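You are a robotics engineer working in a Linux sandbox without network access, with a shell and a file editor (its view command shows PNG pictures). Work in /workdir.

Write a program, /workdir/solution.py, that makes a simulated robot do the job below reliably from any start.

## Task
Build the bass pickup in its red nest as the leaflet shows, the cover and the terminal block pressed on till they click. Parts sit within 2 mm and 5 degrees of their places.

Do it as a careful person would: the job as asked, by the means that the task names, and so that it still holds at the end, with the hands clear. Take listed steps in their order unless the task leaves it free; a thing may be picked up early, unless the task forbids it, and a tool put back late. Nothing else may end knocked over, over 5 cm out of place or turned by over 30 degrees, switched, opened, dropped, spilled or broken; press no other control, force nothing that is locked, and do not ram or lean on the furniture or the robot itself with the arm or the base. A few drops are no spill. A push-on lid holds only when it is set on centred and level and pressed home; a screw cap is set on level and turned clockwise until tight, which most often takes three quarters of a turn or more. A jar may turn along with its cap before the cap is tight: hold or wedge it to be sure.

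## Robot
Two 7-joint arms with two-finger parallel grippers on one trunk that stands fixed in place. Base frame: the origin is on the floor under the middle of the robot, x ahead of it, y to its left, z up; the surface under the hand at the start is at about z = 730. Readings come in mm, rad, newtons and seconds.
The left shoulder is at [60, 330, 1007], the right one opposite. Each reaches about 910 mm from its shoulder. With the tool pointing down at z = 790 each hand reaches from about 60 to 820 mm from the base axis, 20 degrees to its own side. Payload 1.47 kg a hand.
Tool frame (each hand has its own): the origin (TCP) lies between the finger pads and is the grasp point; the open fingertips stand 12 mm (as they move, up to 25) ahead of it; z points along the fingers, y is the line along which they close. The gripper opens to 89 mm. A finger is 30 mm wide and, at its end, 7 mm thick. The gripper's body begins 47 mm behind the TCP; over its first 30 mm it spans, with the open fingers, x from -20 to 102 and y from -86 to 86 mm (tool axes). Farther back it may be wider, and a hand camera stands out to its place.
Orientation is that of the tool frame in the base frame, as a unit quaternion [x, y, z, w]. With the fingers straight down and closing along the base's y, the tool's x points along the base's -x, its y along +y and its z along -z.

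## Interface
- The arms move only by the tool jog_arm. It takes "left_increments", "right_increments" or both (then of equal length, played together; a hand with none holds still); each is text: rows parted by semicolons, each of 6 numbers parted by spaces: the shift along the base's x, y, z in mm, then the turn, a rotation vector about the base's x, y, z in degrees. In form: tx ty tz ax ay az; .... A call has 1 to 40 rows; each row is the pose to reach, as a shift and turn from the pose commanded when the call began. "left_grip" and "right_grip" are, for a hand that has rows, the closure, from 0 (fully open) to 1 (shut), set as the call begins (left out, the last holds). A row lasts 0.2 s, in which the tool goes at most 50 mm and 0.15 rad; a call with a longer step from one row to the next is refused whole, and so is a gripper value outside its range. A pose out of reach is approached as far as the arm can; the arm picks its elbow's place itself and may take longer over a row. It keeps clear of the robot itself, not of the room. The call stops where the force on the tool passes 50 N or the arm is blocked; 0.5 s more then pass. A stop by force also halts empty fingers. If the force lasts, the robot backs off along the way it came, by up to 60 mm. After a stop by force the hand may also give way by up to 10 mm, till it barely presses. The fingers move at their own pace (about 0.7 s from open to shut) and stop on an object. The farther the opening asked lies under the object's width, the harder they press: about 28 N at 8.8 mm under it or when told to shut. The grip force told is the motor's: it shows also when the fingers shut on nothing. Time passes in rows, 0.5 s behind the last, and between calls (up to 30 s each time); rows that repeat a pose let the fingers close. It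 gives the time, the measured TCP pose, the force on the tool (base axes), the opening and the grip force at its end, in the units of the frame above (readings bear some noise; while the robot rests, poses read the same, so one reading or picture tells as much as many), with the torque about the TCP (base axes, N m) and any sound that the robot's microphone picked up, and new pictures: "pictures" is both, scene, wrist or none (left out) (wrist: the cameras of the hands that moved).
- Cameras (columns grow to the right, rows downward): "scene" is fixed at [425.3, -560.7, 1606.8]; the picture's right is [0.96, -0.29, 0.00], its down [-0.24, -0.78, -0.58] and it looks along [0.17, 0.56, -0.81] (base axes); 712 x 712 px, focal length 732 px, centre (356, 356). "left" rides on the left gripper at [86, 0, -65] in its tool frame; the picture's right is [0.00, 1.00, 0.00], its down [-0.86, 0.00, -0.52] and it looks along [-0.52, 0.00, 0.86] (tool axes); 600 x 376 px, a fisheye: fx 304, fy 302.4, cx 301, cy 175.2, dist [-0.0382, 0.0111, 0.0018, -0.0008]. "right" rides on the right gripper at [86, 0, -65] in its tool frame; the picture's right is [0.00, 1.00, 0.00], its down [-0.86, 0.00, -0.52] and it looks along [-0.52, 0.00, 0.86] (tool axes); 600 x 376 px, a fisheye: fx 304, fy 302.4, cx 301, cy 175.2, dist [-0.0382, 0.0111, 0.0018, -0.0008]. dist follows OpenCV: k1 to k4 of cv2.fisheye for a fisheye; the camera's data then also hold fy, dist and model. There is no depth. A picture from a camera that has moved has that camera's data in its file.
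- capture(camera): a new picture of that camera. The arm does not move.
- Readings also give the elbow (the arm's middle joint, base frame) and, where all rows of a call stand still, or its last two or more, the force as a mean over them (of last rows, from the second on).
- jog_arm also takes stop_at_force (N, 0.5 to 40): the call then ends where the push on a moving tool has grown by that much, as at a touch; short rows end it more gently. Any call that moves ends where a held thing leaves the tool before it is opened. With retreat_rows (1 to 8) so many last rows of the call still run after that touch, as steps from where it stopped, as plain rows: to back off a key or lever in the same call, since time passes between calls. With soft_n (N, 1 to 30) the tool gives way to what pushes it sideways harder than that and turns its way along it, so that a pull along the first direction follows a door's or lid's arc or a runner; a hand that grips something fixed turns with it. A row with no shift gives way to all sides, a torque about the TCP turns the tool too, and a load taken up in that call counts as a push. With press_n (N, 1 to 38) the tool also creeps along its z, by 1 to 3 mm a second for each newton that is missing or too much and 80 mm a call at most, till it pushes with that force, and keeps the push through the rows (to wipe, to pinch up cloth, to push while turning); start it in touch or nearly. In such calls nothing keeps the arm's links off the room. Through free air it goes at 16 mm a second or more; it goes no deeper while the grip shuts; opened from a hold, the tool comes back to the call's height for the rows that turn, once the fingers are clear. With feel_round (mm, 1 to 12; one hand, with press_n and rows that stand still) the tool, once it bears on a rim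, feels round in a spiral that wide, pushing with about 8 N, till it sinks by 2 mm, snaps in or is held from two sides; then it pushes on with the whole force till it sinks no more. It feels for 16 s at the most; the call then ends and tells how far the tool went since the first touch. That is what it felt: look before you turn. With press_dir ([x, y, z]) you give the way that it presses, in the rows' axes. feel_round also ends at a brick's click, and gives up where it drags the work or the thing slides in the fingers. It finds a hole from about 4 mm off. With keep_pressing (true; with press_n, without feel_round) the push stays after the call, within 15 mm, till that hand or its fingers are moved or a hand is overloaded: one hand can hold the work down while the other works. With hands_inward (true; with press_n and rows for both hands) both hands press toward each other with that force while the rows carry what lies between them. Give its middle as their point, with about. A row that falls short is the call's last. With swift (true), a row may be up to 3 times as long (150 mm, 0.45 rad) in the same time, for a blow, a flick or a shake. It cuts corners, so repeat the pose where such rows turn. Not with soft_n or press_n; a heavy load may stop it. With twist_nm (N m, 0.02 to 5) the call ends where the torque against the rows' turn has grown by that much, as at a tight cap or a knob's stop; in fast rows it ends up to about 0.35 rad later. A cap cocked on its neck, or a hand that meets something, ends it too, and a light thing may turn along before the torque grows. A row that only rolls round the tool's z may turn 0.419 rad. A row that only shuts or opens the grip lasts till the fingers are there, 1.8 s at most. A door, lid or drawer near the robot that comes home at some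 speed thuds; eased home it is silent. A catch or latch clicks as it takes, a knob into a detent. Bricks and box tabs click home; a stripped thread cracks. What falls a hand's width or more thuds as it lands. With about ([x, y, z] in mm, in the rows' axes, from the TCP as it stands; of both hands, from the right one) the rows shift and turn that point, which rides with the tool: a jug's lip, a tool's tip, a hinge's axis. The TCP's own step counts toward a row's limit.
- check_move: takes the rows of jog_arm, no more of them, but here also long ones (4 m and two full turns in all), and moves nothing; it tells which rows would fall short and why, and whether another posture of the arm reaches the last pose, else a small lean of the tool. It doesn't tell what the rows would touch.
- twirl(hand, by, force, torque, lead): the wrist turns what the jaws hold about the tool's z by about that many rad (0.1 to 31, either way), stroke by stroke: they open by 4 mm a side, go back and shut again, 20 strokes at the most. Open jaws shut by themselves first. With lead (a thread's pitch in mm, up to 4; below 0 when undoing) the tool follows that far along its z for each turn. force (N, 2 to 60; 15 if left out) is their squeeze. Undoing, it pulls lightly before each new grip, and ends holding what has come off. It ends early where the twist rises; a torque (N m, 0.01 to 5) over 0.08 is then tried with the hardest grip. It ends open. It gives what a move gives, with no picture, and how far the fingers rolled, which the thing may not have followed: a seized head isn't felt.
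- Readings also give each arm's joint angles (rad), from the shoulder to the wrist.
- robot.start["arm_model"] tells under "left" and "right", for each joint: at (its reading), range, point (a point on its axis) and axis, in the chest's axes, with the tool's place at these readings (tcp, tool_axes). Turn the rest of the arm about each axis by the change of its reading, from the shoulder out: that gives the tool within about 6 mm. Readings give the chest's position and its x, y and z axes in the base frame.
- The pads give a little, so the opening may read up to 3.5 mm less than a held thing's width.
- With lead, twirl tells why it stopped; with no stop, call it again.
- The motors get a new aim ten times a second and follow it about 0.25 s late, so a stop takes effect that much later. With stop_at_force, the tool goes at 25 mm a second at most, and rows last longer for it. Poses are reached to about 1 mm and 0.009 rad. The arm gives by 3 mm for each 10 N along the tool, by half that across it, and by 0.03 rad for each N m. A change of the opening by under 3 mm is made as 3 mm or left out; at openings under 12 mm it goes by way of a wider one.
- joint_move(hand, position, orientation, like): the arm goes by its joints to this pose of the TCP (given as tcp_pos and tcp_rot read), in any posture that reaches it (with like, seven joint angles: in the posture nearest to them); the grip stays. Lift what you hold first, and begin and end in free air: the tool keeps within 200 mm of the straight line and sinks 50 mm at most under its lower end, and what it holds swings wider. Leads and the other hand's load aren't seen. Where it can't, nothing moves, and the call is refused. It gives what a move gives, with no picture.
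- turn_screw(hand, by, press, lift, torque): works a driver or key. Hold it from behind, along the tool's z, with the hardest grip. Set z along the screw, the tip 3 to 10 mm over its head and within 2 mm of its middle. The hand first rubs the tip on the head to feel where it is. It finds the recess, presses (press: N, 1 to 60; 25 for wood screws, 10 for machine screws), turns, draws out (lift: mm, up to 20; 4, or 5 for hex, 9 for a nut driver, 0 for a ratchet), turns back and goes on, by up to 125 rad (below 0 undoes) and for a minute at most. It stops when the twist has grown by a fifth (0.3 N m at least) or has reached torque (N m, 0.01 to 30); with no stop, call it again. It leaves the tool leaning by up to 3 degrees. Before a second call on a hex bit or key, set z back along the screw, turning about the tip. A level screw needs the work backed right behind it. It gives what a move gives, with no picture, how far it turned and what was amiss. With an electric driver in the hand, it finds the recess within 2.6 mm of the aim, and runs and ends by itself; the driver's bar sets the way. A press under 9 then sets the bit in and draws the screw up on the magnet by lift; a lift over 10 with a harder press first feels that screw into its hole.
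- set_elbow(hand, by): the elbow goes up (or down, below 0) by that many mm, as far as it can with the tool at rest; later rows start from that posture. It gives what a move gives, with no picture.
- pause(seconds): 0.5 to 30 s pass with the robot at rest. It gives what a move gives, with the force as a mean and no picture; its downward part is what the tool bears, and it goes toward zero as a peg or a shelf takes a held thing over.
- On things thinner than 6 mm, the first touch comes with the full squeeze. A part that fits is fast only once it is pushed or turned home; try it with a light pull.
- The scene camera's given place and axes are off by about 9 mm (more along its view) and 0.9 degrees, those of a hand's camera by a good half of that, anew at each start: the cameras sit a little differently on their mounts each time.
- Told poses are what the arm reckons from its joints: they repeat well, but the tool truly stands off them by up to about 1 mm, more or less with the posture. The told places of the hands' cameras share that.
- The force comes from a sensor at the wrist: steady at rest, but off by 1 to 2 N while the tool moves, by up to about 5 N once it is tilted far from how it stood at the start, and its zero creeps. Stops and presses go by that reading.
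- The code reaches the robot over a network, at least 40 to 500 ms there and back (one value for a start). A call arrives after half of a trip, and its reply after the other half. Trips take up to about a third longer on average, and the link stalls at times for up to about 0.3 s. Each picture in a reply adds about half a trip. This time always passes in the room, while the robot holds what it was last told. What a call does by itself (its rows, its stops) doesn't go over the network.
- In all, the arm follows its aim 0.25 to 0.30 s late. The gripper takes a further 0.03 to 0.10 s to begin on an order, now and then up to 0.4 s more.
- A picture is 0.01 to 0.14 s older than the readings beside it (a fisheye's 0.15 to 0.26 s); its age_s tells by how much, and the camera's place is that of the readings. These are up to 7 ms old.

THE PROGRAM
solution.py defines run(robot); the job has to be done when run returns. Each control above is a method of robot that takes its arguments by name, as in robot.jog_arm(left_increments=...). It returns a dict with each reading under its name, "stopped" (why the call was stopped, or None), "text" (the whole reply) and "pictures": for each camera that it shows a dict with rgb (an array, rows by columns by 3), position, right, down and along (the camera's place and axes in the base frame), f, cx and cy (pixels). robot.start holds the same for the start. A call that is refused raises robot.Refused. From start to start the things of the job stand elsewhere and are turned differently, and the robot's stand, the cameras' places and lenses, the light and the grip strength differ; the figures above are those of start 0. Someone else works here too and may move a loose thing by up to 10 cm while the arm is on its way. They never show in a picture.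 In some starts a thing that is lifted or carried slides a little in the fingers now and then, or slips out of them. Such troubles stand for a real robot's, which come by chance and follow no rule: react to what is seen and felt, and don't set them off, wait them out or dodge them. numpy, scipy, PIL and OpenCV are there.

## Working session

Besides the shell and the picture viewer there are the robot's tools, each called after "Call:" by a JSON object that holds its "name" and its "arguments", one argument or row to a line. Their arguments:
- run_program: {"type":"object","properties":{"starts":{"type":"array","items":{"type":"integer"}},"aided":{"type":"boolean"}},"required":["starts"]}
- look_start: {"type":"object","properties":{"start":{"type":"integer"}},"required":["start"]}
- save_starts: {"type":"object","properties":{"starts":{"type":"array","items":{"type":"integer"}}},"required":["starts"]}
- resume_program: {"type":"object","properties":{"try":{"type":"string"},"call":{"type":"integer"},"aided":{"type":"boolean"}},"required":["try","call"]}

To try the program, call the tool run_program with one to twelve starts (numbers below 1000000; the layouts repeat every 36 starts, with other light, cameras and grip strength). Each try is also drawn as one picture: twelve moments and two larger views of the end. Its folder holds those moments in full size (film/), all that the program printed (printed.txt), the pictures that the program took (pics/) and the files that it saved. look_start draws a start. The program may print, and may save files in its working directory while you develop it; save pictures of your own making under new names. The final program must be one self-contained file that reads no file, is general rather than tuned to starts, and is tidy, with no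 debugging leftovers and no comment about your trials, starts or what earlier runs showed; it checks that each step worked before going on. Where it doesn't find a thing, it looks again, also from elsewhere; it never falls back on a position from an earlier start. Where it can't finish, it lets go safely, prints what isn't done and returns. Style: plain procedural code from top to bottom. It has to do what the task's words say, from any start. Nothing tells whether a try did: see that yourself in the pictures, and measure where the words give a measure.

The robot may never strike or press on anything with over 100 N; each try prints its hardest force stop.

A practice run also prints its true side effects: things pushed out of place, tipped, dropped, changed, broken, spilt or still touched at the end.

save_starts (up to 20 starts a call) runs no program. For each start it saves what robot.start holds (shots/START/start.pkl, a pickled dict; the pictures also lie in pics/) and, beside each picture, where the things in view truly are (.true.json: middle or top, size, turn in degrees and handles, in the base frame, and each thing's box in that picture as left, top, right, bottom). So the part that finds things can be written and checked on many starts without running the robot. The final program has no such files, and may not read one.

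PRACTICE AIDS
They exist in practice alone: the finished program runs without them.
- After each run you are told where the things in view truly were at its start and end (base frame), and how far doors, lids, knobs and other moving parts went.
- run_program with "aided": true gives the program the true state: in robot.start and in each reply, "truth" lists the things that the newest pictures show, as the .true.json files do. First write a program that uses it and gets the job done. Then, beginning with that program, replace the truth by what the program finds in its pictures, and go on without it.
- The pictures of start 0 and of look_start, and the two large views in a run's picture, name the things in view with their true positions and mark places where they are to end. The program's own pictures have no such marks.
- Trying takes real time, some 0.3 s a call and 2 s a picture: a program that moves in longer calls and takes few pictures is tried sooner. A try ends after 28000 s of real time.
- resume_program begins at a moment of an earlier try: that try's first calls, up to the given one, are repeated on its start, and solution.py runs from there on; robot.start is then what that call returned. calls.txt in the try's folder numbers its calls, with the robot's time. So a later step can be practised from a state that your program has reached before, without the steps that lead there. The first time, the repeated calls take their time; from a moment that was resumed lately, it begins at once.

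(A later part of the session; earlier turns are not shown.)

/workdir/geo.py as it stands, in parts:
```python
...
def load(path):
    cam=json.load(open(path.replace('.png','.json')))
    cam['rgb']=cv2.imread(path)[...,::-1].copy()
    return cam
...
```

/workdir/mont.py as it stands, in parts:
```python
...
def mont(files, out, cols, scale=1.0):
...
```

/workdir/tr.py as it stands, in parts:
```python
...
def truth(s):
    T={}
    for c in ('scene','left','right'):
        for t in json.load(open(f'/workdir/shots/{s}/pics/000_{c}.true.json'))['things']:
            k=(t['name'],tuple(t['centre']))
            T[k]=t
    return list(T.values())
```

```bash
cd /workdir; cat dev_fit.py; echo ------; cat base.py; echo ------; cat geo.py; echo -----; cat tr.py; echo ----; cat mont.py
```

```text
exec(open('/workdir/src/a_geometry.py').read())
import pickle
np.set_printoptions(precision=3,suppress=True,linewidth=200)
MOUNT=frame((86.2,0,-65),np.array([[0,1,0],[-0.8563,0,-0.5165],[-0.5165,0,0.8563]]).T)
GAMMA=1.0
def mkview(c,r=None,h=None):
    A=np.array([c['right'],c['down'],c['along']],float).T
    u,_,vt=np.linalg.svd(A)
    img=(c['rgb'].astype(np.float32)/255)**GAMMA*255
    return dict(rgb=c['rgb'],img=img,told=frame(c['position'],u@vt),hand=h,width=r[h+'_width'] if r else None,
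        fx=c['f'],fy=c.get('fy',c['f']),cx=c['cx']-PIX,cy=c['cy']-PIX,dist=list(c['dist']) if 'dist' in c else None)
PIX=0.0
def places(model,pose):
    p=carry(pose,model[:,:3]); t=model[:,3:6]@pose[:3,:3].T
    return p+model[:,12:13]*unit(np.cross(t,p)),t
def visible(view,model,pose,boxes):
    p,t=places(model,pose); e=-unit(p)
    a=np.sum(model[:,6:9]@pose[:3,:3].T*e,1); b=np.sum(model[:,9:12]@pose[:3,:3].T*e,1)
    uv=to_pixels(view,p); H,W=view['img'].shape[:2]
    ok=(np.maximum(a,b)>0.05)&(uv[:,0]>4)&(uv[:,0]<W-5)&(uv[:,1]>4)&(uv[:,1]<H-5)&(e[:,2]<-0.45)
    return ok&~hidden(np.zeros(3),p,boxes)
def search(view,model,pose,reach):
    p,t=places(model,pose); uv=to_pixels(view,p)
    tt=unit(to_pixels(view,p+0.1*t)-uv); n=np.stack([-tt[:,1],tt[:,0]],1)
    s=np.arange(-reach-2.5,reach+2.51,0.5)
    pts=uv[:,None,None]+s[None,:,None,None]*n[:,None,None]+np.arange(-2,2.1,1)[None,None,:,None]*tt[:,None,None]
    prof=sample(view['img'],pts).mean(2)
    g=np.linalg.norm(ndimage.gaussian_filter1d(prof,1.3,axis=1,order=1,mode='nearest'),axis=2)*2
    peak=np.zeros_like(g,bool); peak[:,1:-1]=(g[:,1:-1]>=g[:,2:])&(g[:,1:-1]>g[:,:-2])
    sc=np.where(peak&(np.abs(s)<=reach+.25),g/(g+10)*np.exp(-0.5*(s/(0.7*reach))**2),0)
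    k=np.clip(sc.argmax(1),1,len(s)-2); i=np.arange(len(k))
    a,b,c=g[i,k-1],g[i,k],g[i,k+1]
    d=s[k]+0.5*np.clip(0.5*(a-c)/(a-2*b+c-1e-9),-.5,.5)
    w=np.where(sc.max(1)>0,b**2/(b**2+36),0)
    return uv+d[:,None]*n,n,w
def solve(build,x,spread,reaches,x0=None):
    x=np.array(x,float); x0=x.copy() if x0 is None else np.array(x0,float); spread=np.array(spread,float)
    free=np.flatnonzero(spread>0)
    for reach in reaches:
        S=build(x); obs=[]
        for view,model,pose,boxes in S:
            ok=visible(view,model,pose,boxes)
            obs.append((ok,)+search(view,model[ok],pose,reach))
        def res(x):
            return np.concatenate([np.sum((to_pixels(v,places(m[o[0]],T)[0])-o[1])*o[2],1) for (v,m,T,_),o in zip(build(x),obs)])
        r=res(x); J=np.stack([(res(x+1e-3*np.eye(len(x))[k])-r)/1e-3 for k in free],1); w0=np.concatenate([o[3] for o in obs])
        dx=np.zeros(len(free))
        for it in range(8):
            e=r+J@dx; w=w0/(1+(e/max(0.3,reach/(2+it)*0.6))**2)
            H=J.T@(J*w[:,None])+np.diag(1/spread[free]**2)
            dx=-np.linalg.solve(H,J.T@(w*r)+(x-x0)[free]/spread[free]**2)
        x[free]+=dx
    e=r+J@dx; k=np.cumsum([0]+[len(o[3]) for o in obs])
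    return x,[(np.median(np.abs(e[a:b][w0[a:b]>.3])) if (w0[a:b]>.3).any() else -1) for a,b in zip(k[:-1],k[1:])]
def draw(view,model,pose,boxes=(),scale=4,pad=15,gam=0.7,size=None):
    ok=visible(view,model,pose,boxes); uv=to_pixels(view,places(model[ok],pose)[0])
    if not ok.any(): return np.zeros((50,50,3),np.uint8)
    lo=uv.min(0)-pad; hi=uv.max(0)+pad
    if size: scale=size/(hi-lo).max()
    M=np.array([[-1/scale,0,hi[0]],[0,-1/scale,hi[1]]])
    im=cv2.warpAffine(view['rgb'],M,tuple(((hi-lo)*scale).astype(int)),flags=cv2.INTER_CUBIC|cv2.WARP_INVERSE_MAP)
    im=((im/255)**gam*255).astype(np.uint8)[...,::-1].copy()
    for q in (hi-uv)*scale: cv2.circle(im,(int(q[0]*8),int(q[1]*8)),8,(0,255,255),-1,cv2.LINE_AA,3)
    return im
def tip(w): return np.sqrt(55**2-(w/2-9)**2)-29.6
def finger_boxes(w,g=2):
    t=tip(w); out=[]
    for s in (1,-1):
        out+=[box(0,s*(w/2+3.5),t-22,t,30,7),box(0,s*(w/2+7),t-50,t-20,30,14),box(0,s*(w/2+18),t-90,t-40,36,36)]
    return moved(np.eye(4),out,g)
------
import numpy as np, cv2, pickle, time
from scipy.spatial.transform import Rotation as Rot
S={}
LOG=[]
DOWN=Rot.from_quat([0,1,0,0])
CAM_P=np.array([86.,0,-65]); CAM_A=np.array([-0.5165,0,0.8563])
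def note(r):
    S['r']=r
    LOG.append({k:v for k,v in r.items() if k not in('arm_model',)}); LOG[-1]['tag']=S.get('tag')
    return r
def pose(h):
    r=S['r']; return np.array(r[h+'_tcp_pos'],float),Rot.from_quat(r[h+'_tcp_rot'])
def ori(yaw=0,pitch=0,roll=0):
    # pitch>0: fingers lean forward (away from camera side)
    return Rot.from_euler('z',yaw,degrees=True)*Rot.from_euler('y',-pitch,degrees=True)*Rot.from_euler('x',roll,degrees=True)*DOWN
def rows_to(h,p,R,step=45.,astep=0.14,hold=0):
    p0,R0=pose(h)
    d=np.asarray(p,float)-p0; rv=(R*R0.inv()).as_rotvec()
    n=max(1,int(np.ceil(max(np.linalg.norm(d)/step,np.linalg.norm(rv)/astep))))
    rows=[np.r_[d*k/n,np.degrees(rv)*k/n] for k in range(1,n+1)]
    rows+= [rows[-1]]*hold
    return '; '.join(' '.join('%.3f'%v for v in r) for r in rows)
def go(h,p,R,grip=None,step=45.,hold=0,**kw):
    a={h+'_increments':rows_to(h,p,R,step,hold=hold)}
    if grip is not None: a[h+'_grip']=grip
    r=note(S['robot'].jog_arm(**a,**kw))
    if r['stopped']: print('stopped',r['stopped'])
    return r
def look_pose(T,R,dist):
    return np.asarray(T,float)-R.apply(CAM_P+CAM_A*dist)
def snap(h):
    r=S['robot'].capture(camera=h)
    return r
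def begin(robot):
    S['robot']=robot; note(robot.start)
def end():
    pickle.dump(LOG,open('log.pkl','wb'))
------
import numpy as np, cv2, json, pickle
from scipy.spatial.transform import Rotation as Rot
def project(cam,P):
    P=np.asarray(P,float)
    R=np.array([cam['right'],cam['down'],cam['along']],float)
    c=(P-np.asarray(cam['position']))@R.T
    if cam.get('model')=='fisheye':
        r=np.hypot(c[...,0],c[...,1])+1e-9
        th=np.arctan2(r,c[...,2]); k=cam['dist']; t2=th*th
        td=th*(1+t2*(k[0]+t2*(k[1]+t2*(k[2]+t2*k[3]))))
        return np.stack([cam['cx']+cam['f']*td*c[...,0]/r,cam['cy']+cam['fy']*td*c[...,1]/r],-1)
    return np.stack([cam['cx']+cam['f']*c[...,0]/c[...,2],cam['cy']+cam['f']*c[...,1]/c[...,2]],-1)
def rays(cam,uv):
    uv=np.asarray(uv,float)
    R=np.array([cam['right'],cam['down'],cam['along']],float)
    x=(uv[...,0]-cam['cx'])/cam['f']; y=(uv[...,1]-cam['cy'])/cam.get('fy',cam['f'])
    if cam.get('model')=='fisheye':
        td=np.hypot(x,y)+1e-12; th=td.copy(); k=cam['dist']
        for _ in range(8):
            t2=th*th; th=td/(1+t2*(k[0]+t2*(k[1]+t2*(k[2]+t2*k[3]))))
        d=np.stack([np.sin(th)*x/td,np.sin(th)*y/td,np.cos(th)],-1)
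    else:
        d=np.stack([x,y,np.ones_like(x)],-1); d/=np.linalg.norm(d,axis=-1,keepdims=True)
    return d@R
def onplane(cam,uv,z):
    d=rays(cam,uv); p=np.asarray(cam['position'])
    return p+d*((z-p[2])/d[...,2])[...,None]
def ortho(cam,x0,x1,y0,y1,z,s=1.0):
    # up = +x, right = -y
    xs=x1-(np.arange(int((x1-x0)*s))+.5)/s; ys=y1-(np.arange(int((y1-y0)*s))+.5)/s
    X,Y=np.meshgrid(xs,ys,indexing='ij')
    uv=project(cam,np.stack([X,Y,np.full_like(X,z)],-1)).astype(np.float32)
    return cv2.remap(cam['rgb'],uv[...,0],uv[...,1],cv2.INTER_CUBIC)
def load(path):
    cam=json.load(open(path.replace('.png','.json')))
    cam['rgb']=cv2.imread(path)[...,::-1].copy()
    return cam
def save(path,rgb): cv2.imwrite(path,rgb[...,::-1] if rgb.ndim==3 else rgb)
def grid(im,x0,x1,y0,y1,s,step=50):
    im=im.copy()
    for x in np.arange(np.ceil(x0/step)*step,x1,step):
        r=int((x1-x)*s); cv2.line(im,(0,r),(12,r),(255,255,0),1); cv2.putText(im,'%g'%x,(14,r+4),0,0.4,(255,255,0),1)
    for y in np.arange(np.ceil(y0/step)*step,y1,step):
        c=int((y1-y)*s); cv2.line(im,(c,0),(c,12),(255,255,0),1); cv2.putText(im,'%g'%y,(c-12,24),0,0.4,(255,255,0),1)
    return im
-----
import json,glob,pickle
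def truth(s):
    T={}
    for c in ('scene','left','right'):
        for t in json.load(open(f'/workdir/shots/{s}/pics/000_{c}.true.json'))['things']:
            k=(t['name'],tuple(t['centre']))
            T[k]=t
    return list(T.values())
----
import sys, cv2, numpy as np
def mont(files, out, cols, scale=1.0):
    ims=[cv2.imread(f) if isinstance(f,str) else f for f in files]
    ims=[cv2.resize(i,None,fx=scale,fy=scale,interpolation=cv2.INTER_AREA if scale<1 else cv2.INTER_CUBIC) for i in ims]
    h=max(i.shape[0] for i in ims); w=max(i.shape[1] for i in ims)
    rows=(len(ims)+cols-1)//cols
    M=np.zeros((rows*h,cols*w,3),np.uint8)
    for k,i in enumerate(ims):
        if i.ndim==2: i=cv2.cvtColor(i,cv2.COLOR_GRAY2BGR)
        M[k//cols*h:k//cols*h+i.shape[0],k%cols*w:k%cols*w+i.shape[1]]=i
    cv2.imwrite(out,M)
if __name__=='__main__':
    mont(sys.argv[4:],sys.argv[1],int(sys.argv[2]),float(sys.argv[3]))
```

View /workdir/start0/pics/000_scene.png

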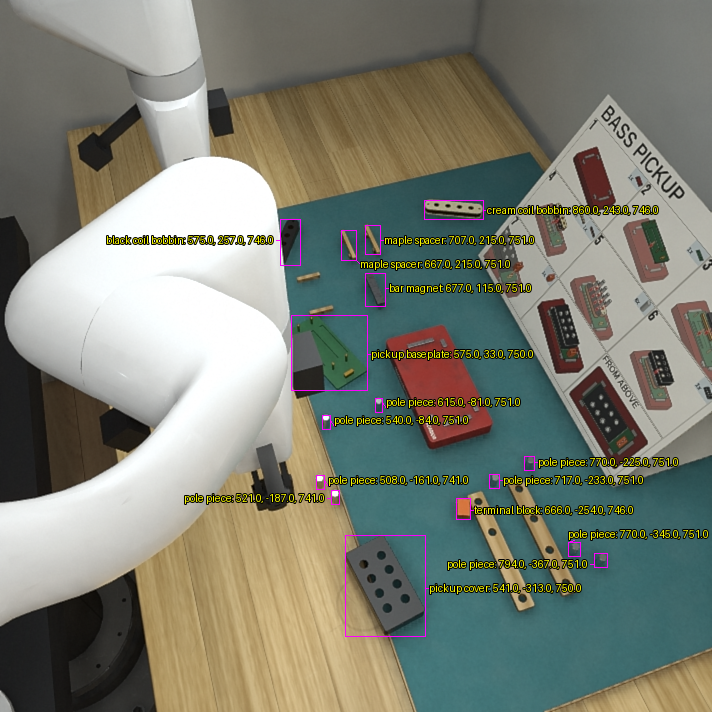

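```bash
cd /workdir; ls runs/007_start10/pics | head -60; python3 mont.py v/a.png 3 1.0 $(ls runs/007_start10/pics/03[0-2]*png runs/007_start46/pics/03[0-2]*png); python3 -c "
from tr import *
for s in range(36):
    T=truth(s)
    print(s,' | '.join('%s %s%s'%(t['name'].split()[-1][:4] if 'bobbin' not in t['name'] else t['name'][:3],','.join('%d'%v for v in t['centre'][:2]),'') for t in T))
" | cut -c1-330; python3 -c "
from tr import *
for t in truth(21): print(t)"
```

```text
000_left.json
000_left.png
000_right.json
000_right.png
000_scene.json
000_scene.png
031_left.json
031_left.png
031_scene.json
031_scene.png
032_right.json
032_right.png
032_scene.json
032_scene.png
033_right.json
033_right.png
033_scene.json
033_scene.png
0 base 575,33 | magn 677,115 | spac 667,215 | spac 707,215 | bla 575,257 | cre 860,243 | piec 540,-84 | piec 770,-225 | piec 794,-367 | piec 508,-161 | piec 615,-81 | piec 521,-187 | piec 717,-233 | piec 770,-345 | cove 541,-313 | bloc 666,-254
1 base 457,234 | magn 627,265 | spac 617,365 | spac 657,365 | bla 703,445 | cre 805,379 | piec 631,-40 | piec 721,-12 | piec 509,0 | piec 548,84 | piec 662,-47 | piec 588,-154 | piec 667,-288 | piec 749,-246 | cove 528,-229 | bloc 715,-111
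2 base 459,-40 | magn 627,215 | spac 617,315 | spac 657,315 | bla 506,213 | cre 782,344 | piec 741,-128 | piec 553,-5 | piec 669,-112 | piec 749,-7 | piec 466,123 | piec 717,-145 | piec 706,-361 | piec 754,-284 | cove 469,-202 | bloc 529,68
3 base 467,150 | magn 627,165 | spac 617,265 | spac 657,265 | bla 713,141 | cre 810,302 | piec 549,-254 | piec 703,-138 | piec 624,-426 | piec 668,-332 | piec 516,-60 | piec 756,-266 | piec 754,-78 | piec 492,-211 | cove 444,-128 | bloc 569,0
4 base 513,-3 | magn 678,65 | spac 668,165 | spac 708,165 | bla 662,259 | cre 817,154 | piec 726,-395 | piec 529,-170 | piec 490,-330 | piec 756,-283 | piec 626,-102 | piec 684,-262 | piec 629,-343 | piec 807,-201 | cove 547,-423 | bloc 716,-425
5 base 583,344 | magn 677,215 | spac 667,315 | spac 707,315 | bla 745,207 | cre 815,70 | piec 644,-94 | piec 502,-126 | piec 634,47 | piec 580,-273 | piec 601,-82 | piec 545,-137 | piec 738,-366 | piec 602,-244 | cove 509,-30 | bloc 607,-309
6 base 593,355 | magn 627,165 | spac 617,265 | spac 657,265 | bla 547,178 | cre 767,15 | piec 661,-142 | piec 586,-79 | piec 495,-155 | piec 606,-217 | piec 623,-343 | piec 752,-83 | piec 585,-30 | piec 670,-234 | cove 455,-54 | bloc 751,-115
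7 base 439,167 | magn 628,265 | spac 618,365 | spac 658,365 | bla 714,253 | cre 767,18 | piec 741,-141 | piec 491,-69 | piec 715,-186 | piec 568,3 | piec 461,-97 | piec 593,-179 | piec 527,-33 | piec 546,-216 | cove 560,-109 | bloc 436,-16
8 base 440,163 | magn 627,265 | spac 617,365 | spac 657,365 | bla 519,295 | cre 773,310 | piec 679,-50 | piec 530,55 | piec 720,-212 | piec 464,-184 | piec 622,-187 | piec 761,55 | piec 731,86 | piec 753,-87 | cove 660,-297 | bloc 517,-112
9 base 505,167 | magn 678,115 | spac 668,215 | spac 708,215 | bla 752,86 | cre 894,194 | piec 531,-28 | piec 589,-5 | piec 624,-109 | piec 600,-213 | piec 668,-193 | piec 708,-187 | piec 547,-130 | piec 507,-219 | cove 719,-474 | bloc 604,-75
10 base 510,1 | magn 627,165 | spac 617,265 | spac 657,265 | bla 764,98 | cre 779,258 | piec 719,-171 | piec 666,-410 | piec 726,20 | piec 743,-283 | piec 583,114 | piec 660,-383 | piec 623,-361 | piec 562,-377 | cove 494,-217 | bloc 665,-190
11 base 559,284 | magn 627,165 | spac 617,265 | spac 657,265 | bla 445,82 | cre 812,275 | piec 442,-147 | piec 759,-373 | piec 464,-141 | piec 588,-110 | piec 563,-12 | piec 690,-427 | piec 741,-150 | piec 608,-263 | cove 507,-297 | bloc 610,-395
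12 base 538,104 | magn 627,115 | spac 617,215 | spac 657,215 | bla 706,257 | cre 812,219 | piec 535,-159 | piec 460,-337 | piec 664,-373 | piec 663,-244 | piec 654,-198 | piec 472,-153 | piec 741,-2 | piec 754,-386 | cove 566,-396 | bloc 730,50
13 base 617,194 | magn 677,65 | spac 667,165 | spac 707,165 | bla 811,209 | cre 823,110 | piec 546,-269 | piec 771,-390 | piec 705,-270 | piec 635,-198 | piec 620,-25 | piec 703,-355 | piec 650,-277 | piec 778,-295 | cove 525,-98 | bloc 781,-462
14 base 489,156 | magn 628,265 | spac 618,365 | spac 658,365 | bla 505,284 | cre 809,403 | piec 721,-302 | piec 577,50 | piec 694,-300 | piec 519,33 | piec 694,183 | piec 483,-20 | piec 572,82 | piec 521,-259 | cove 602,-298 | bloc 745,-80
15 base 596,387 | magn 677,265 | spac 667,365 | spac 707,365 | bla 519,225 | cre 845,390 | piec 591,13 | piec 743,-286 | piec 512,-87 | piec 599,-99 | piec 698,-78 | piec 608,56 | piec 552,-16 | piec 763,-77 | cove 606,-201 | bloc 798,-44
16 base 514,-89 | magn 677,65 | spac 667,165 | spac 707,165 | bla 576,75 | cre 823,110 | piec 603,-170 | piec 503,-350 | piec 684,-467 | piec 537,-357 | piec 638,-341 | piec 770,-241 | piec 715,-428 | piec 623,-124 | cove 505,-234 | bloc 596,-353
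17 base 493,-12 | magn 677,265 | spac 667,365 | spac 707,365 | bla 800,203 | cre 909,336 | piec 623,-63 | piec 652,-177 | piec 716,-286 | piec 724,-207 | piec 617,-18 | piec 753,-259 | piec 608,59 | piec 584,-257 | cove 579,145 | bloc 788,34
18 base 508,-61 | magn 677,215 | spac 667,315 | spac 707,315 | bla 806,106 | cre 839,346 | piec 611,3 | piec 696,-91 | piec 749,-340 | piec 604,-112 | piec 703,-327 | piec 769,-139 | piec 516,-242 | piec 723,-221 | cove 619,-235 | bloc 746,-103
19 base 510,176 | magn 627,265 | spac 617,365 | spac 657,365 | bla 670,202 | cre 790,380 | piec 671,-278 | piec 736,-228 | piec 615,-35 | piec 758,-166 | piec 724,-136 | piec 543,90 | piec 509,17 | piec 462,-23 | cove 563,-226 | bloc 503,-52
20 base 495,255 | magn 627,165 | spac 617,265 | spac 657,265 | bla 747,-118 | cre 779,300 | piec 464,-155 | piec 610,-268 | piec 718,-372 | piec 483,-248 | piec 730,-27 | piec 470,-310 | piec 626,-375 | piec 492,-163 | cove 504,-6 | bloc 761,-363
21 base 535,281 | magn 627,165 | spac 617,265 | spac 657,265 | bla 532,46 | cre 772,252 | piec 747,-4 | piec 446,-201 | piec 730,-299 | piec 600,-184 | piec 575,-118 | piec 726,-136 | piec 670,-193 | piec 460,-103 | cove 725,-416 | bloc 463,-274
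22 base 453,-27 | magn 628,165 | spac 618,265 | spac 658,265 | bla 720,90 | cre 802,310 | piec 515,-334 | piec 566,-38 | piec 744,-219 | piec 464,-275 | piec 562,53 | piec 534,-5 | piec 527,-135 | piec 561,-286 | cove 537,-211 | bloc 582,7
23 base 494,79 | magn 627,265 | spac 617,365 | spac 657,365 | bla 619,465 | cre 783,309 | piec 642,-276 | piec 684,-80 | piec 661,-151 | piec 491,-48 | piec 570,-251 | piec 735,-78 | piec 605,-158 | piec 741,-269 | cove 503,-131 | bloc 594,-283
24 base 535,81 | magn 627,165 | spac 617,265 | spac 657,265 | bla 687,191 | cre 827,272 | piec 510,-331 | piec 452,-23 | piec 537,-131 | piec 465,-184 | piec 647,-379 | piec 692,-382 | piec 731,-182 | piec 612,-221 | cove 544,-240 | bloc 480,-219
25 base 480,120 | magn 627,165 | spac 617,265 | spac 657,265 | bla 585,347 | cre 824,234 | piec 656,93 | piec 729,81 | piec 672,-266 | piec 493,-326 | piec 528,-99 | piec 493,-82 | piec 735,-251 | piec 716,-165 | cove 515,-202 | bloc 618,-333
26 base 560,322 | magn 678,265 | spac 668,365 | spac 708,365 | bla 581,95 | cre 829,417 | piec 717,-111 | piec 558,-239 | piec 571,-206 | piec 624,-191 | piec 712,-230 | piec 670,-195 | piec 792,-21 | piec 688,-288 | cove 758,-321 | bloc 530,-142
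27 base 516,195 | magn 627,165 | spac 617,265 | spac 657,265 | bla 692,359 | cre 823,290 | piec 576,-210 | piec 650,-162 | piec 445,-182 | piec 456,-106 | piec 485,-214 | piec 458,-211 | piec 494,-52 | piec 581,-137 | cove 637,-411 | bloc 517,-119
28 base 492,119 | magn 627,165 | spac 617,265 | spac 657,265 | bla 735,118 | cre 861,261 | piec 535,-336 | piec 505,-137 | piec 605,-190 | piec 714,-367 | piec 514,-52 | piec 726,-319 | piec 577,-185 | piec 462,-186 | cove 455,-276 | bloc 684,-422
29 base 508,41 | magn 627,165 | spac 617,265 | spac 657,265 | bla 717,331 | cre 791,246 | piec 505,-140 | piec 741,-164 | piec 538,-365 | piec 694,-328 | piec 641,-358 | piec 525,-190 | piec 760,-314 | piec 734,-401 | cove 493,-310 | bloc 433,-204
30 base 509,225 | magn 627,265 | spac 617,365 | spac 657,365 | bla 753,147 | cre 797,409 | piec 668,-108 | piec 505,-134 | piec 728,-121 | piec 611,-143 | piec 575,118 | piec 453,-29 | piec 564,-289 | piec 518,-100 | cove 502,57 | bloc 672,-235
31 base 460,103 | magn 627,115 | spac 617,215 | spac 657,215 | bla 731,283 | cre 862,205 | piec 571,-53 | piec 755,25 | piec 467,-48 | piec 599,-325 | piec 566,-286 | piec 579,-77 | piec 558,-388 | piec 723,-438 | cove 452,-134 | bloc 764,-53
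32 base 498,276 | magn 627,265 | spac 617,365 | spac 657,365 | bla 617,447 | cre 869,316 | piec 762,58 | piec 489,-122 | piec 736,62 | piec 723,-227 | piec 463,-175 | piec 465,110 | piec 607,-184 | piec 612,-213 | cove 522,53 | bloc 590,-301
33 base 497,296 | magn 627,265 | spac 617,365 | spac 657,365 | bla 550,396 | cre 772,58 | piec 545,32 | piec 565,-294 | piec 498,-21 | piec 673,-238 | piec 534,-89 | piec 488,-121 | piec 693,-70 | piec 727,-68 | cove 502,-198 | bloc 739,-197
34 base 601,332 | magn 677,215 | spac 667,315 | spac 707,315 | bla 515,121 | cre 878,279 | piec 779,107 | piec 493,-119 | piec 779,-95 | piec 653,-330 | piec 748,132 | piec 662,-232 | piec 606,-188 | piec 781,-291 | cove 568,-90 | bloc 608,-238
35 base 526,133 | magn 627,65 | spac 617,165 | spac 657,165 | bla 718,227 | cre 864,111 | piec 666,-279 | piec 724,-514 | piec 650,-241 | piec 497,-351 | piec 605,-290 | piec 602,-391 | piec 749,-427 | piec 645,-499 | cove 479,-252 | bloc 505,-441
{'name': 'pickup baseplate', 'centre': [535.0, 281.0, 755.0], 'size': [126.0, 54.0, 20.0], 'yaw': 110.0, 'tilt': 4, 'foot_top_z': [740.0, 770.0], 'box': [521, 132, 567, 181]}
{'name': 'bar magnet', 'centre': [627.0, 165.0, 751.0], 'size': [62.0, 12.0, 6.0], 'yaw': -90.0, 'tilt': 0, 'foot_top_z': [748.0, 754.0], 'box': [478, 196, 504, 206]}
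{'name': 'maple spacer', 'centre': [617.0, 265.0, 751.0], 'size': [62.0, 6.0, 6.0], 'yaw': -90.0, 'tilt': 0, 'foot_top_z': [748.0, 754.0], 'box': [517, 192, 539, 197]}
{'name': 'maple spacer', 'centre': [657.0, 265.0, 751.0], 'size': [62.0, 6.0, 6.0], 'yaw': -90.0, 'tilt': 0, 'foot_top_z': [748.0, 754.0], 'box': [510, 208, 532, 214]}
{'name': 'black coil bobbin', 'centre': [532.0, 46.0, 746.0], 'size': [95.0, 22.0, 13.0], 'yaw': 140.0, 'tilt': 0, 'foot_top_z': [740.0, 753.0], 'box': [426, 128, 475, 176]}
{'name': 'cream coil bobbin', 'centre': [772.0, 252.0, 746.0], 'size': [95.0, 22.0, 13.0], 'yaw': 88.0, 'tilt': 0, 'foot_top_z': [740.0, 753.0], 'box': [479, 242, 514, 257]}
{'name': 'pole piece', 'centre': [747.0, -4.0, 751.0], 'size': [9.0, 9.0, 22.0], 'yaw': -69.0, 'tilt': 0, 'foot_top_z': [740.0, 762.0], 'box': [396, 248, 404, 259]}
{'name': 'pole piece', 'centre': [446.0, -201.0, 741.0], 'size': [9.0, 9.0, 22.0], 'yaw': -152.0, 'tilt': 0, 'foot_top_z': [730.0, 752.0], 'box': [290, 90, 298, 101]}
{'name': 'pole piece', 'centre': [730.0, -299.0, 751.0], 'size': [9.0, 9.0, 22.0], 'yaw': -52.0, 'tilt': 0, 'foot_top_z': [740.0, 762.0], 'box': [241, 244, 249, 256]}
{'name': 'pole piece', 'centre': [600.0, -184.0, 751.0], 'size': [9.0, 9.0, 22.0], 'yaw': -91.0, 'tilt': 0, 'foot_top_z': [740.0, 762.0], 'box': [304, 187, 310, 199]}
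{'name': 'pole piece', 'centre': [575.0, -118.0, 751.0], 'size': [9.0, 9.0, 22.0], 'yaw': 139.0, 'tilt': 0, 'foot_top_z': [740.0, 762.0], 'box': [347, 173, 355, 185]}
{'name': 'pole piece', 'centre': [726.0, -136.0, 751.0], 'size': [9.0, 9.0, 22.0], 'yaw': -103.0, 'tilt': 0, 'foot_top_z': [740.0, 762.0], 'box': [330, 244, 337, 255]}
{'name': 'pole piece', 'centre': [670.0, -193.0, 751.0], 'size': [9.0, 9.0, 22.0], 'yaw': -132.0, 'tilt': 0, 'foot_top_z': [740.0, 762.0], 'box': [298, 221, 305, 233]}
{'name': 'pole piece', 'centre': [460.0, -103.0, 741.0], 'size': [9.0, 9.0, 22.0], 'yaw': 150.0, 'tilt': 0, 'foot_top_z': [730.0, 752.0], 'box': [360, 100, 369, 111]}
{'name': 'pickup cover', 'centre': [725.0, -416.0, 750.0], 'size': [101.0, 52.0, 19.0], 'yaw': 7.0, 'tilt': 0, 'foot_top_z': [740.0, 759.0], 'box': [163, 221, 208, 268]}
{'name': 'terminal block', 'centre': [463.0, -274.0, 737.0], 'size': [12.0, 22.0, 15.0], 'yaw': -151.0, 'tilt': 180, 'foot_top_z': [730.0, 745.0], 'box': [234, 99, 252, 116]}
```

View /workdir/v/a.png

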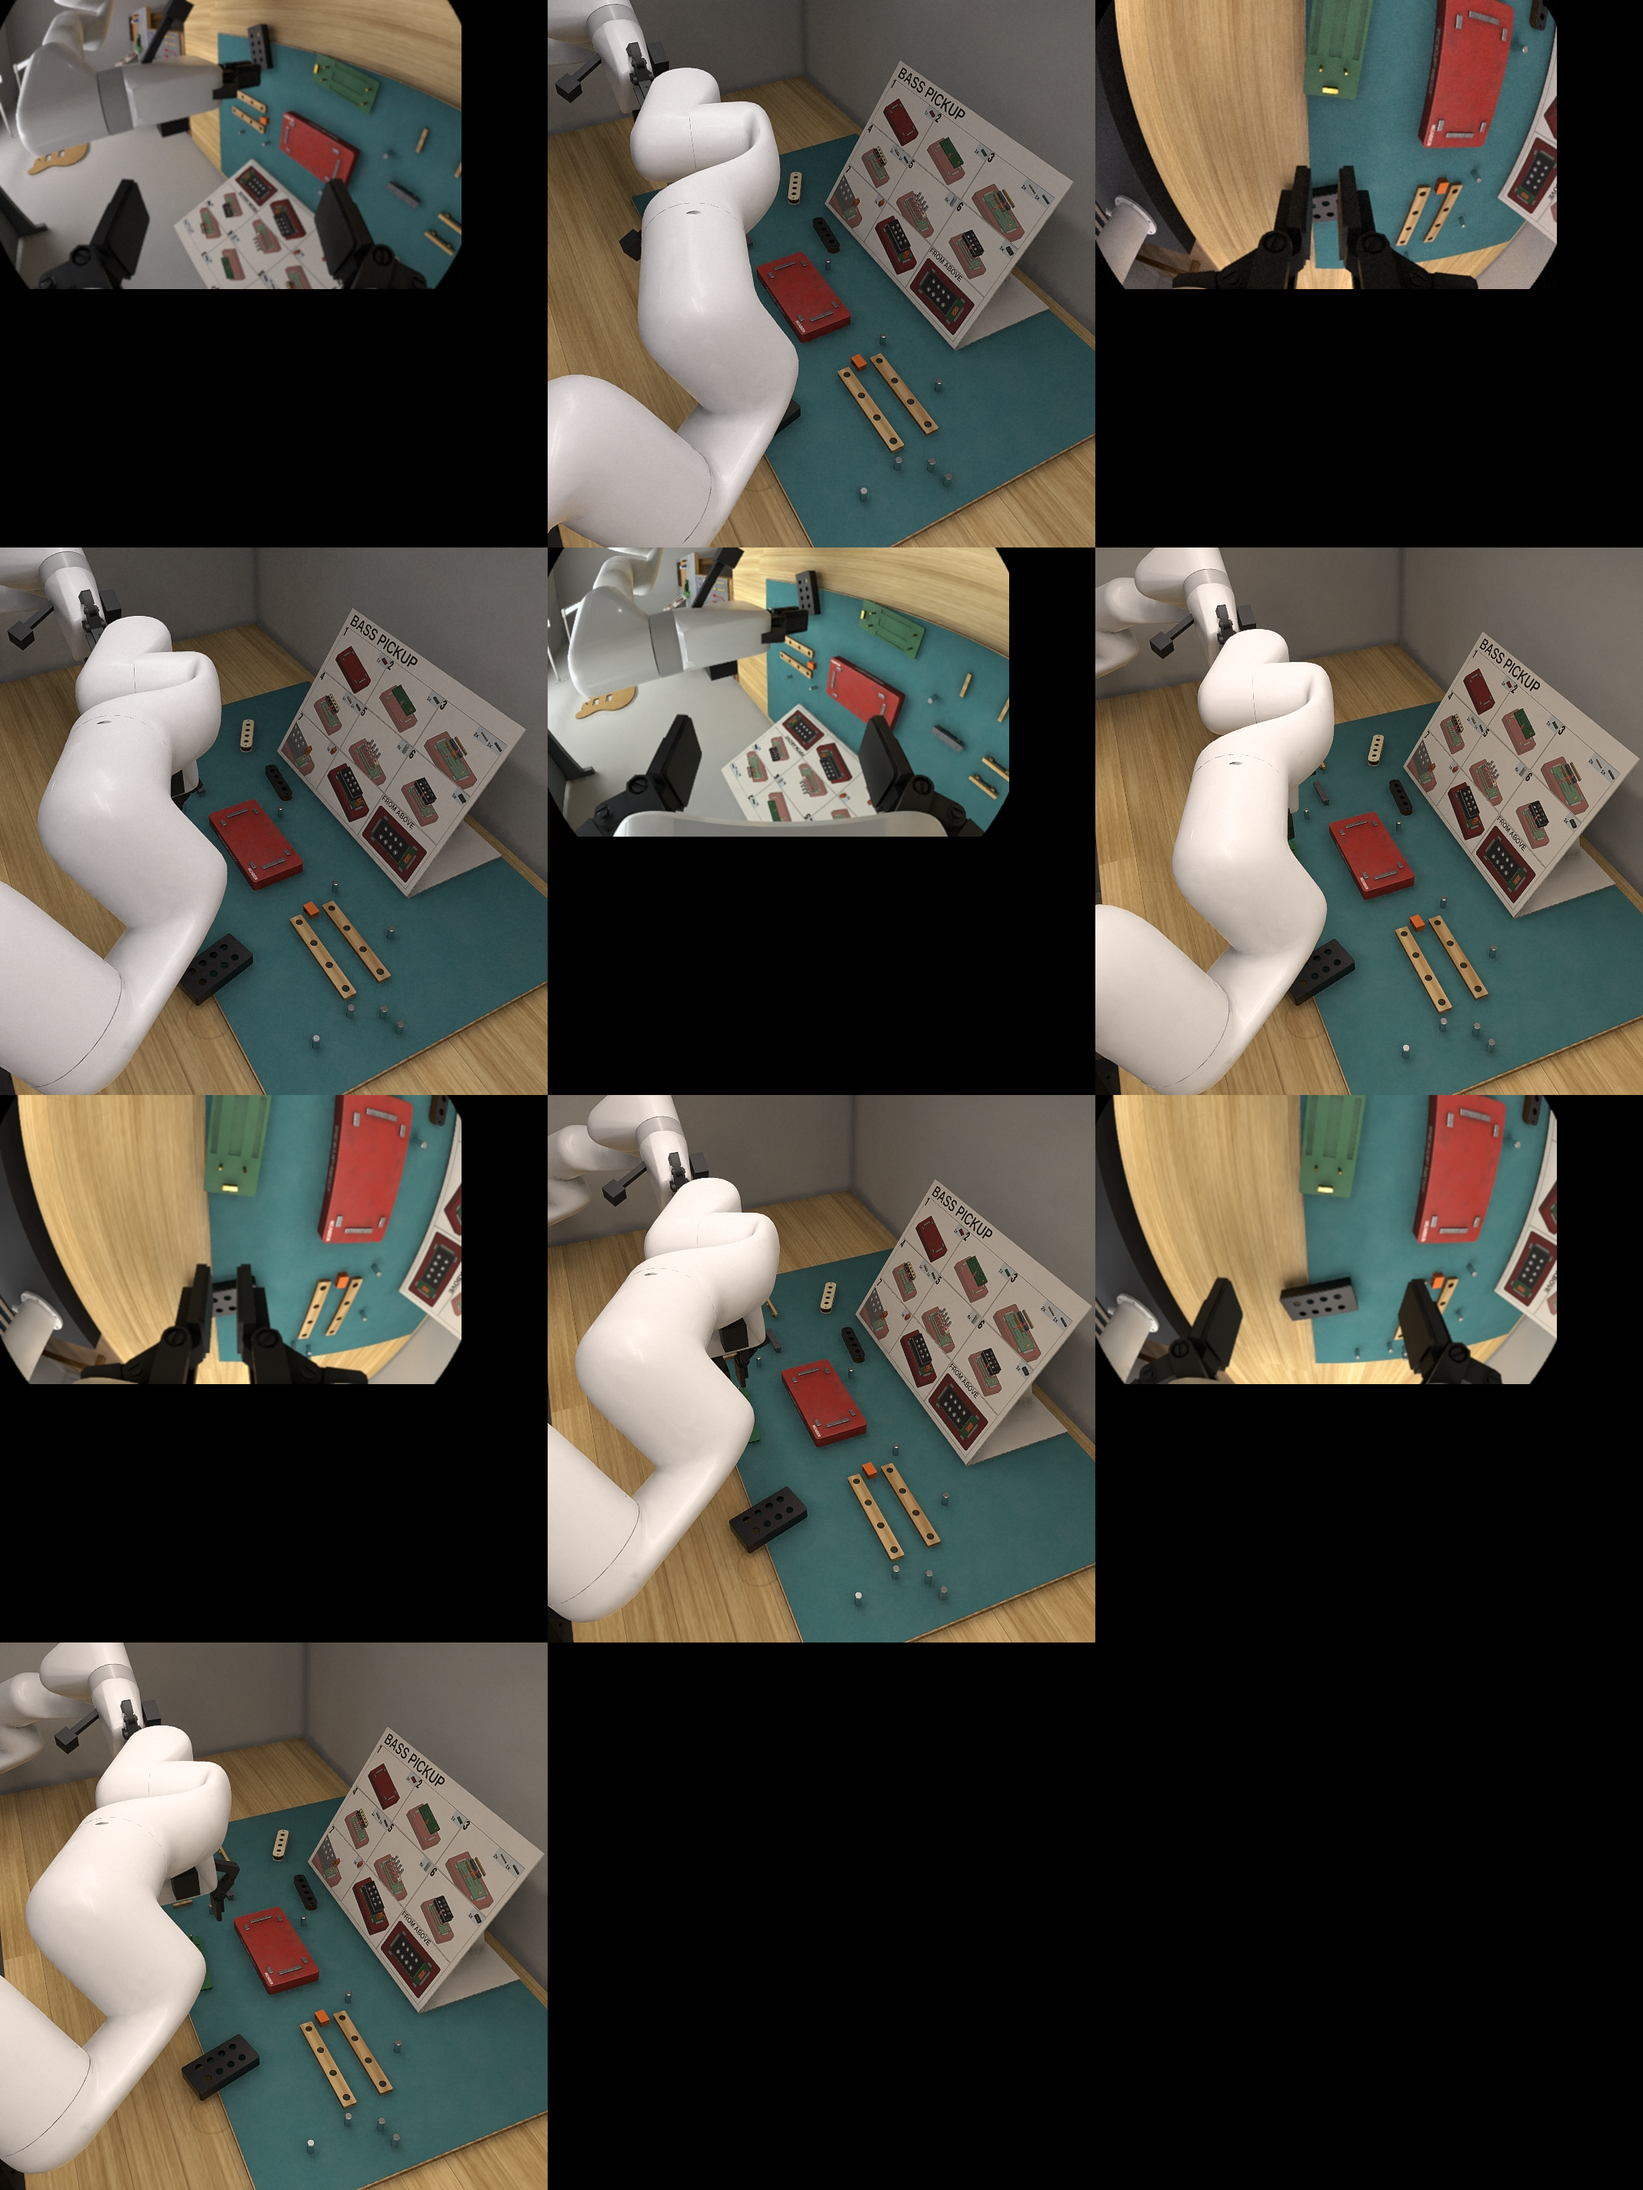

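```bash
cd /workdir; python3 - <<'E'
import pickle,cv2,numpy as np
from mont import mont
L=pickle.load(open('runs/005_start10/log.pkl','rb'))
P=[(r,h,c) for r in L[1:] for h,c in r.get('pictures',{}).items() if h!='scene']
print(len(P))
ims=[]
for i in (0,3,8,11,14,17,19,21,35,38,41,43):
    im=P[i][2]['rgb'][::-1,::-1,::-1].copy(); cv2.putText(im,str(i),(60,30),0,0.8,(0,255,255),2); ims.append(im)
mont(ims,'v/a.png',3)
E
cat ex.py | head -80; cat runs/007_start10/calls.txt | head -20
```

```text
51
def tipz(w): return np.sqrt(55**2-(w/2-9)**2)-29.6
def run(robot):
    begin(robot); S['tag']='jm'; t0=time.time(); print(time.strftime('%X'))
    r=note(robot.joint_move(hand='left',position=[450,300,950],orientation=[0,1,0,0],like=[-1,1.5,2,1.96,-1.3,1.95,-2.1]))
    r=note(robot.joint_move(hand='right',position=[520,-250,950],orientation=[0,1,0,0],like=[-1,1.5,2,1.96,-1.3,1.95,-2.1]))
    h='right'; P=np.array([370,-40,730.])
    for pitch in (0,45,60,70):
        R=ori(-90,-pitch); a=np.radians(pitch)
        tipc=P+[0,0,15*np.sin(a)]
        p=tipc-R.apply([0,0,25.1])
        go(h,p+[0,0,60],R,grip=0.85); r=go(h,p+[0,0,4],R,hold=1,step=4,stop_at_force=3)
        if not r['stopped']: r=go(h,p+[0,0,-5],R,step=0.5,stop_at_force=1.5)
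        q,Rr=pose(h); print(pitch,'sharp corner height',q[2]-p[2],r['right_force'],r['right_torque'],r['right_joint angles'],r['right_elbow'])
        go(h,p+[0,0,60],R)
    S['tag']='body'
    go(h,[500,-60,900],ori(0,0),grip=0.85)
    r=go('left',[560,190,930],ori(90,0)); 
    r=go('left',[500,130,1010],ori(90,0)*Rot.from_euler('y',0,degrees=True)) if 0 else r
    r=go('left',[500,140,1000],ori(-45,0))
    r=go('left',[500,140,1030],ori(0,0,-60),hold=2,pictures='both'); print(r['left_tcp_pos'],r['left_tcp_rot'])
    r=go(h,[500,-60,900],ori(-90,0),hold=2,pictures='both')
    r=go(h,[500,-60,900],ori(-90,0),grip=0,hold=4,pictures='both')
    go('left',[450,300,950],ori())
    R=ori(-90,0); top=748
    P=np.array([637.4,-264.4,top])
    p=P+[0,0,tipz(13)]
    go(h,p+[0,0,30],R,grip=0.85,hold=2);go(h,p+[0,0,4],R); r=go(h,p+[0,0,-5],R,step=0.5,stop_at_force=1.5); top=pose(h)[0][2]-tipz(13); P[2]=top; print('top',top)
    for depth in (0.5,1,1.5,2,3):
        p=P+[0,0,tipz(20)-depth]
        go(h,p+[0,0,5],R); go(h,p+[0,0,5],R,grip=0.68,hold=2); go(h,p,R,hold=1)
        r=go(h,pose(h)[0],R,grip=0.88,hold=2); print('depth',depth,r['right_tcp_pos'][2]-tipz(20)-top,r['right_width'],r['right_gripper_force'],r['right_force'])
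        r=go(h,pose(h)[0],R,grip=0.68,hold=1)
    print(time.time()-t0,r['time_s'],time.strftime('%X'))
    end()
1 3.7 s joint_move
2 8.1 s joint_move
3 11.3 s jog_arm
4 15.2 s jog_arm
5 18.2 s jog_arm
6 19.5 s jog_arm
7 21.7 s jog_arm
8 25.5 s jog_arm
9 28.6 s jog_arm
10 29.9 s jog_arm
11 31.1 s jog_arm
12 35.2 s jog_arm
13 38.0 s jog_arm
14 39.3 s jog_arm
15 40.5 s jog_arm
16 44.5 s jog_arm
17 47.1 s jog_arm
18 48.5 s jog_arm
19 52.1 s jog_arm
20 55.5 s jog_arm
```

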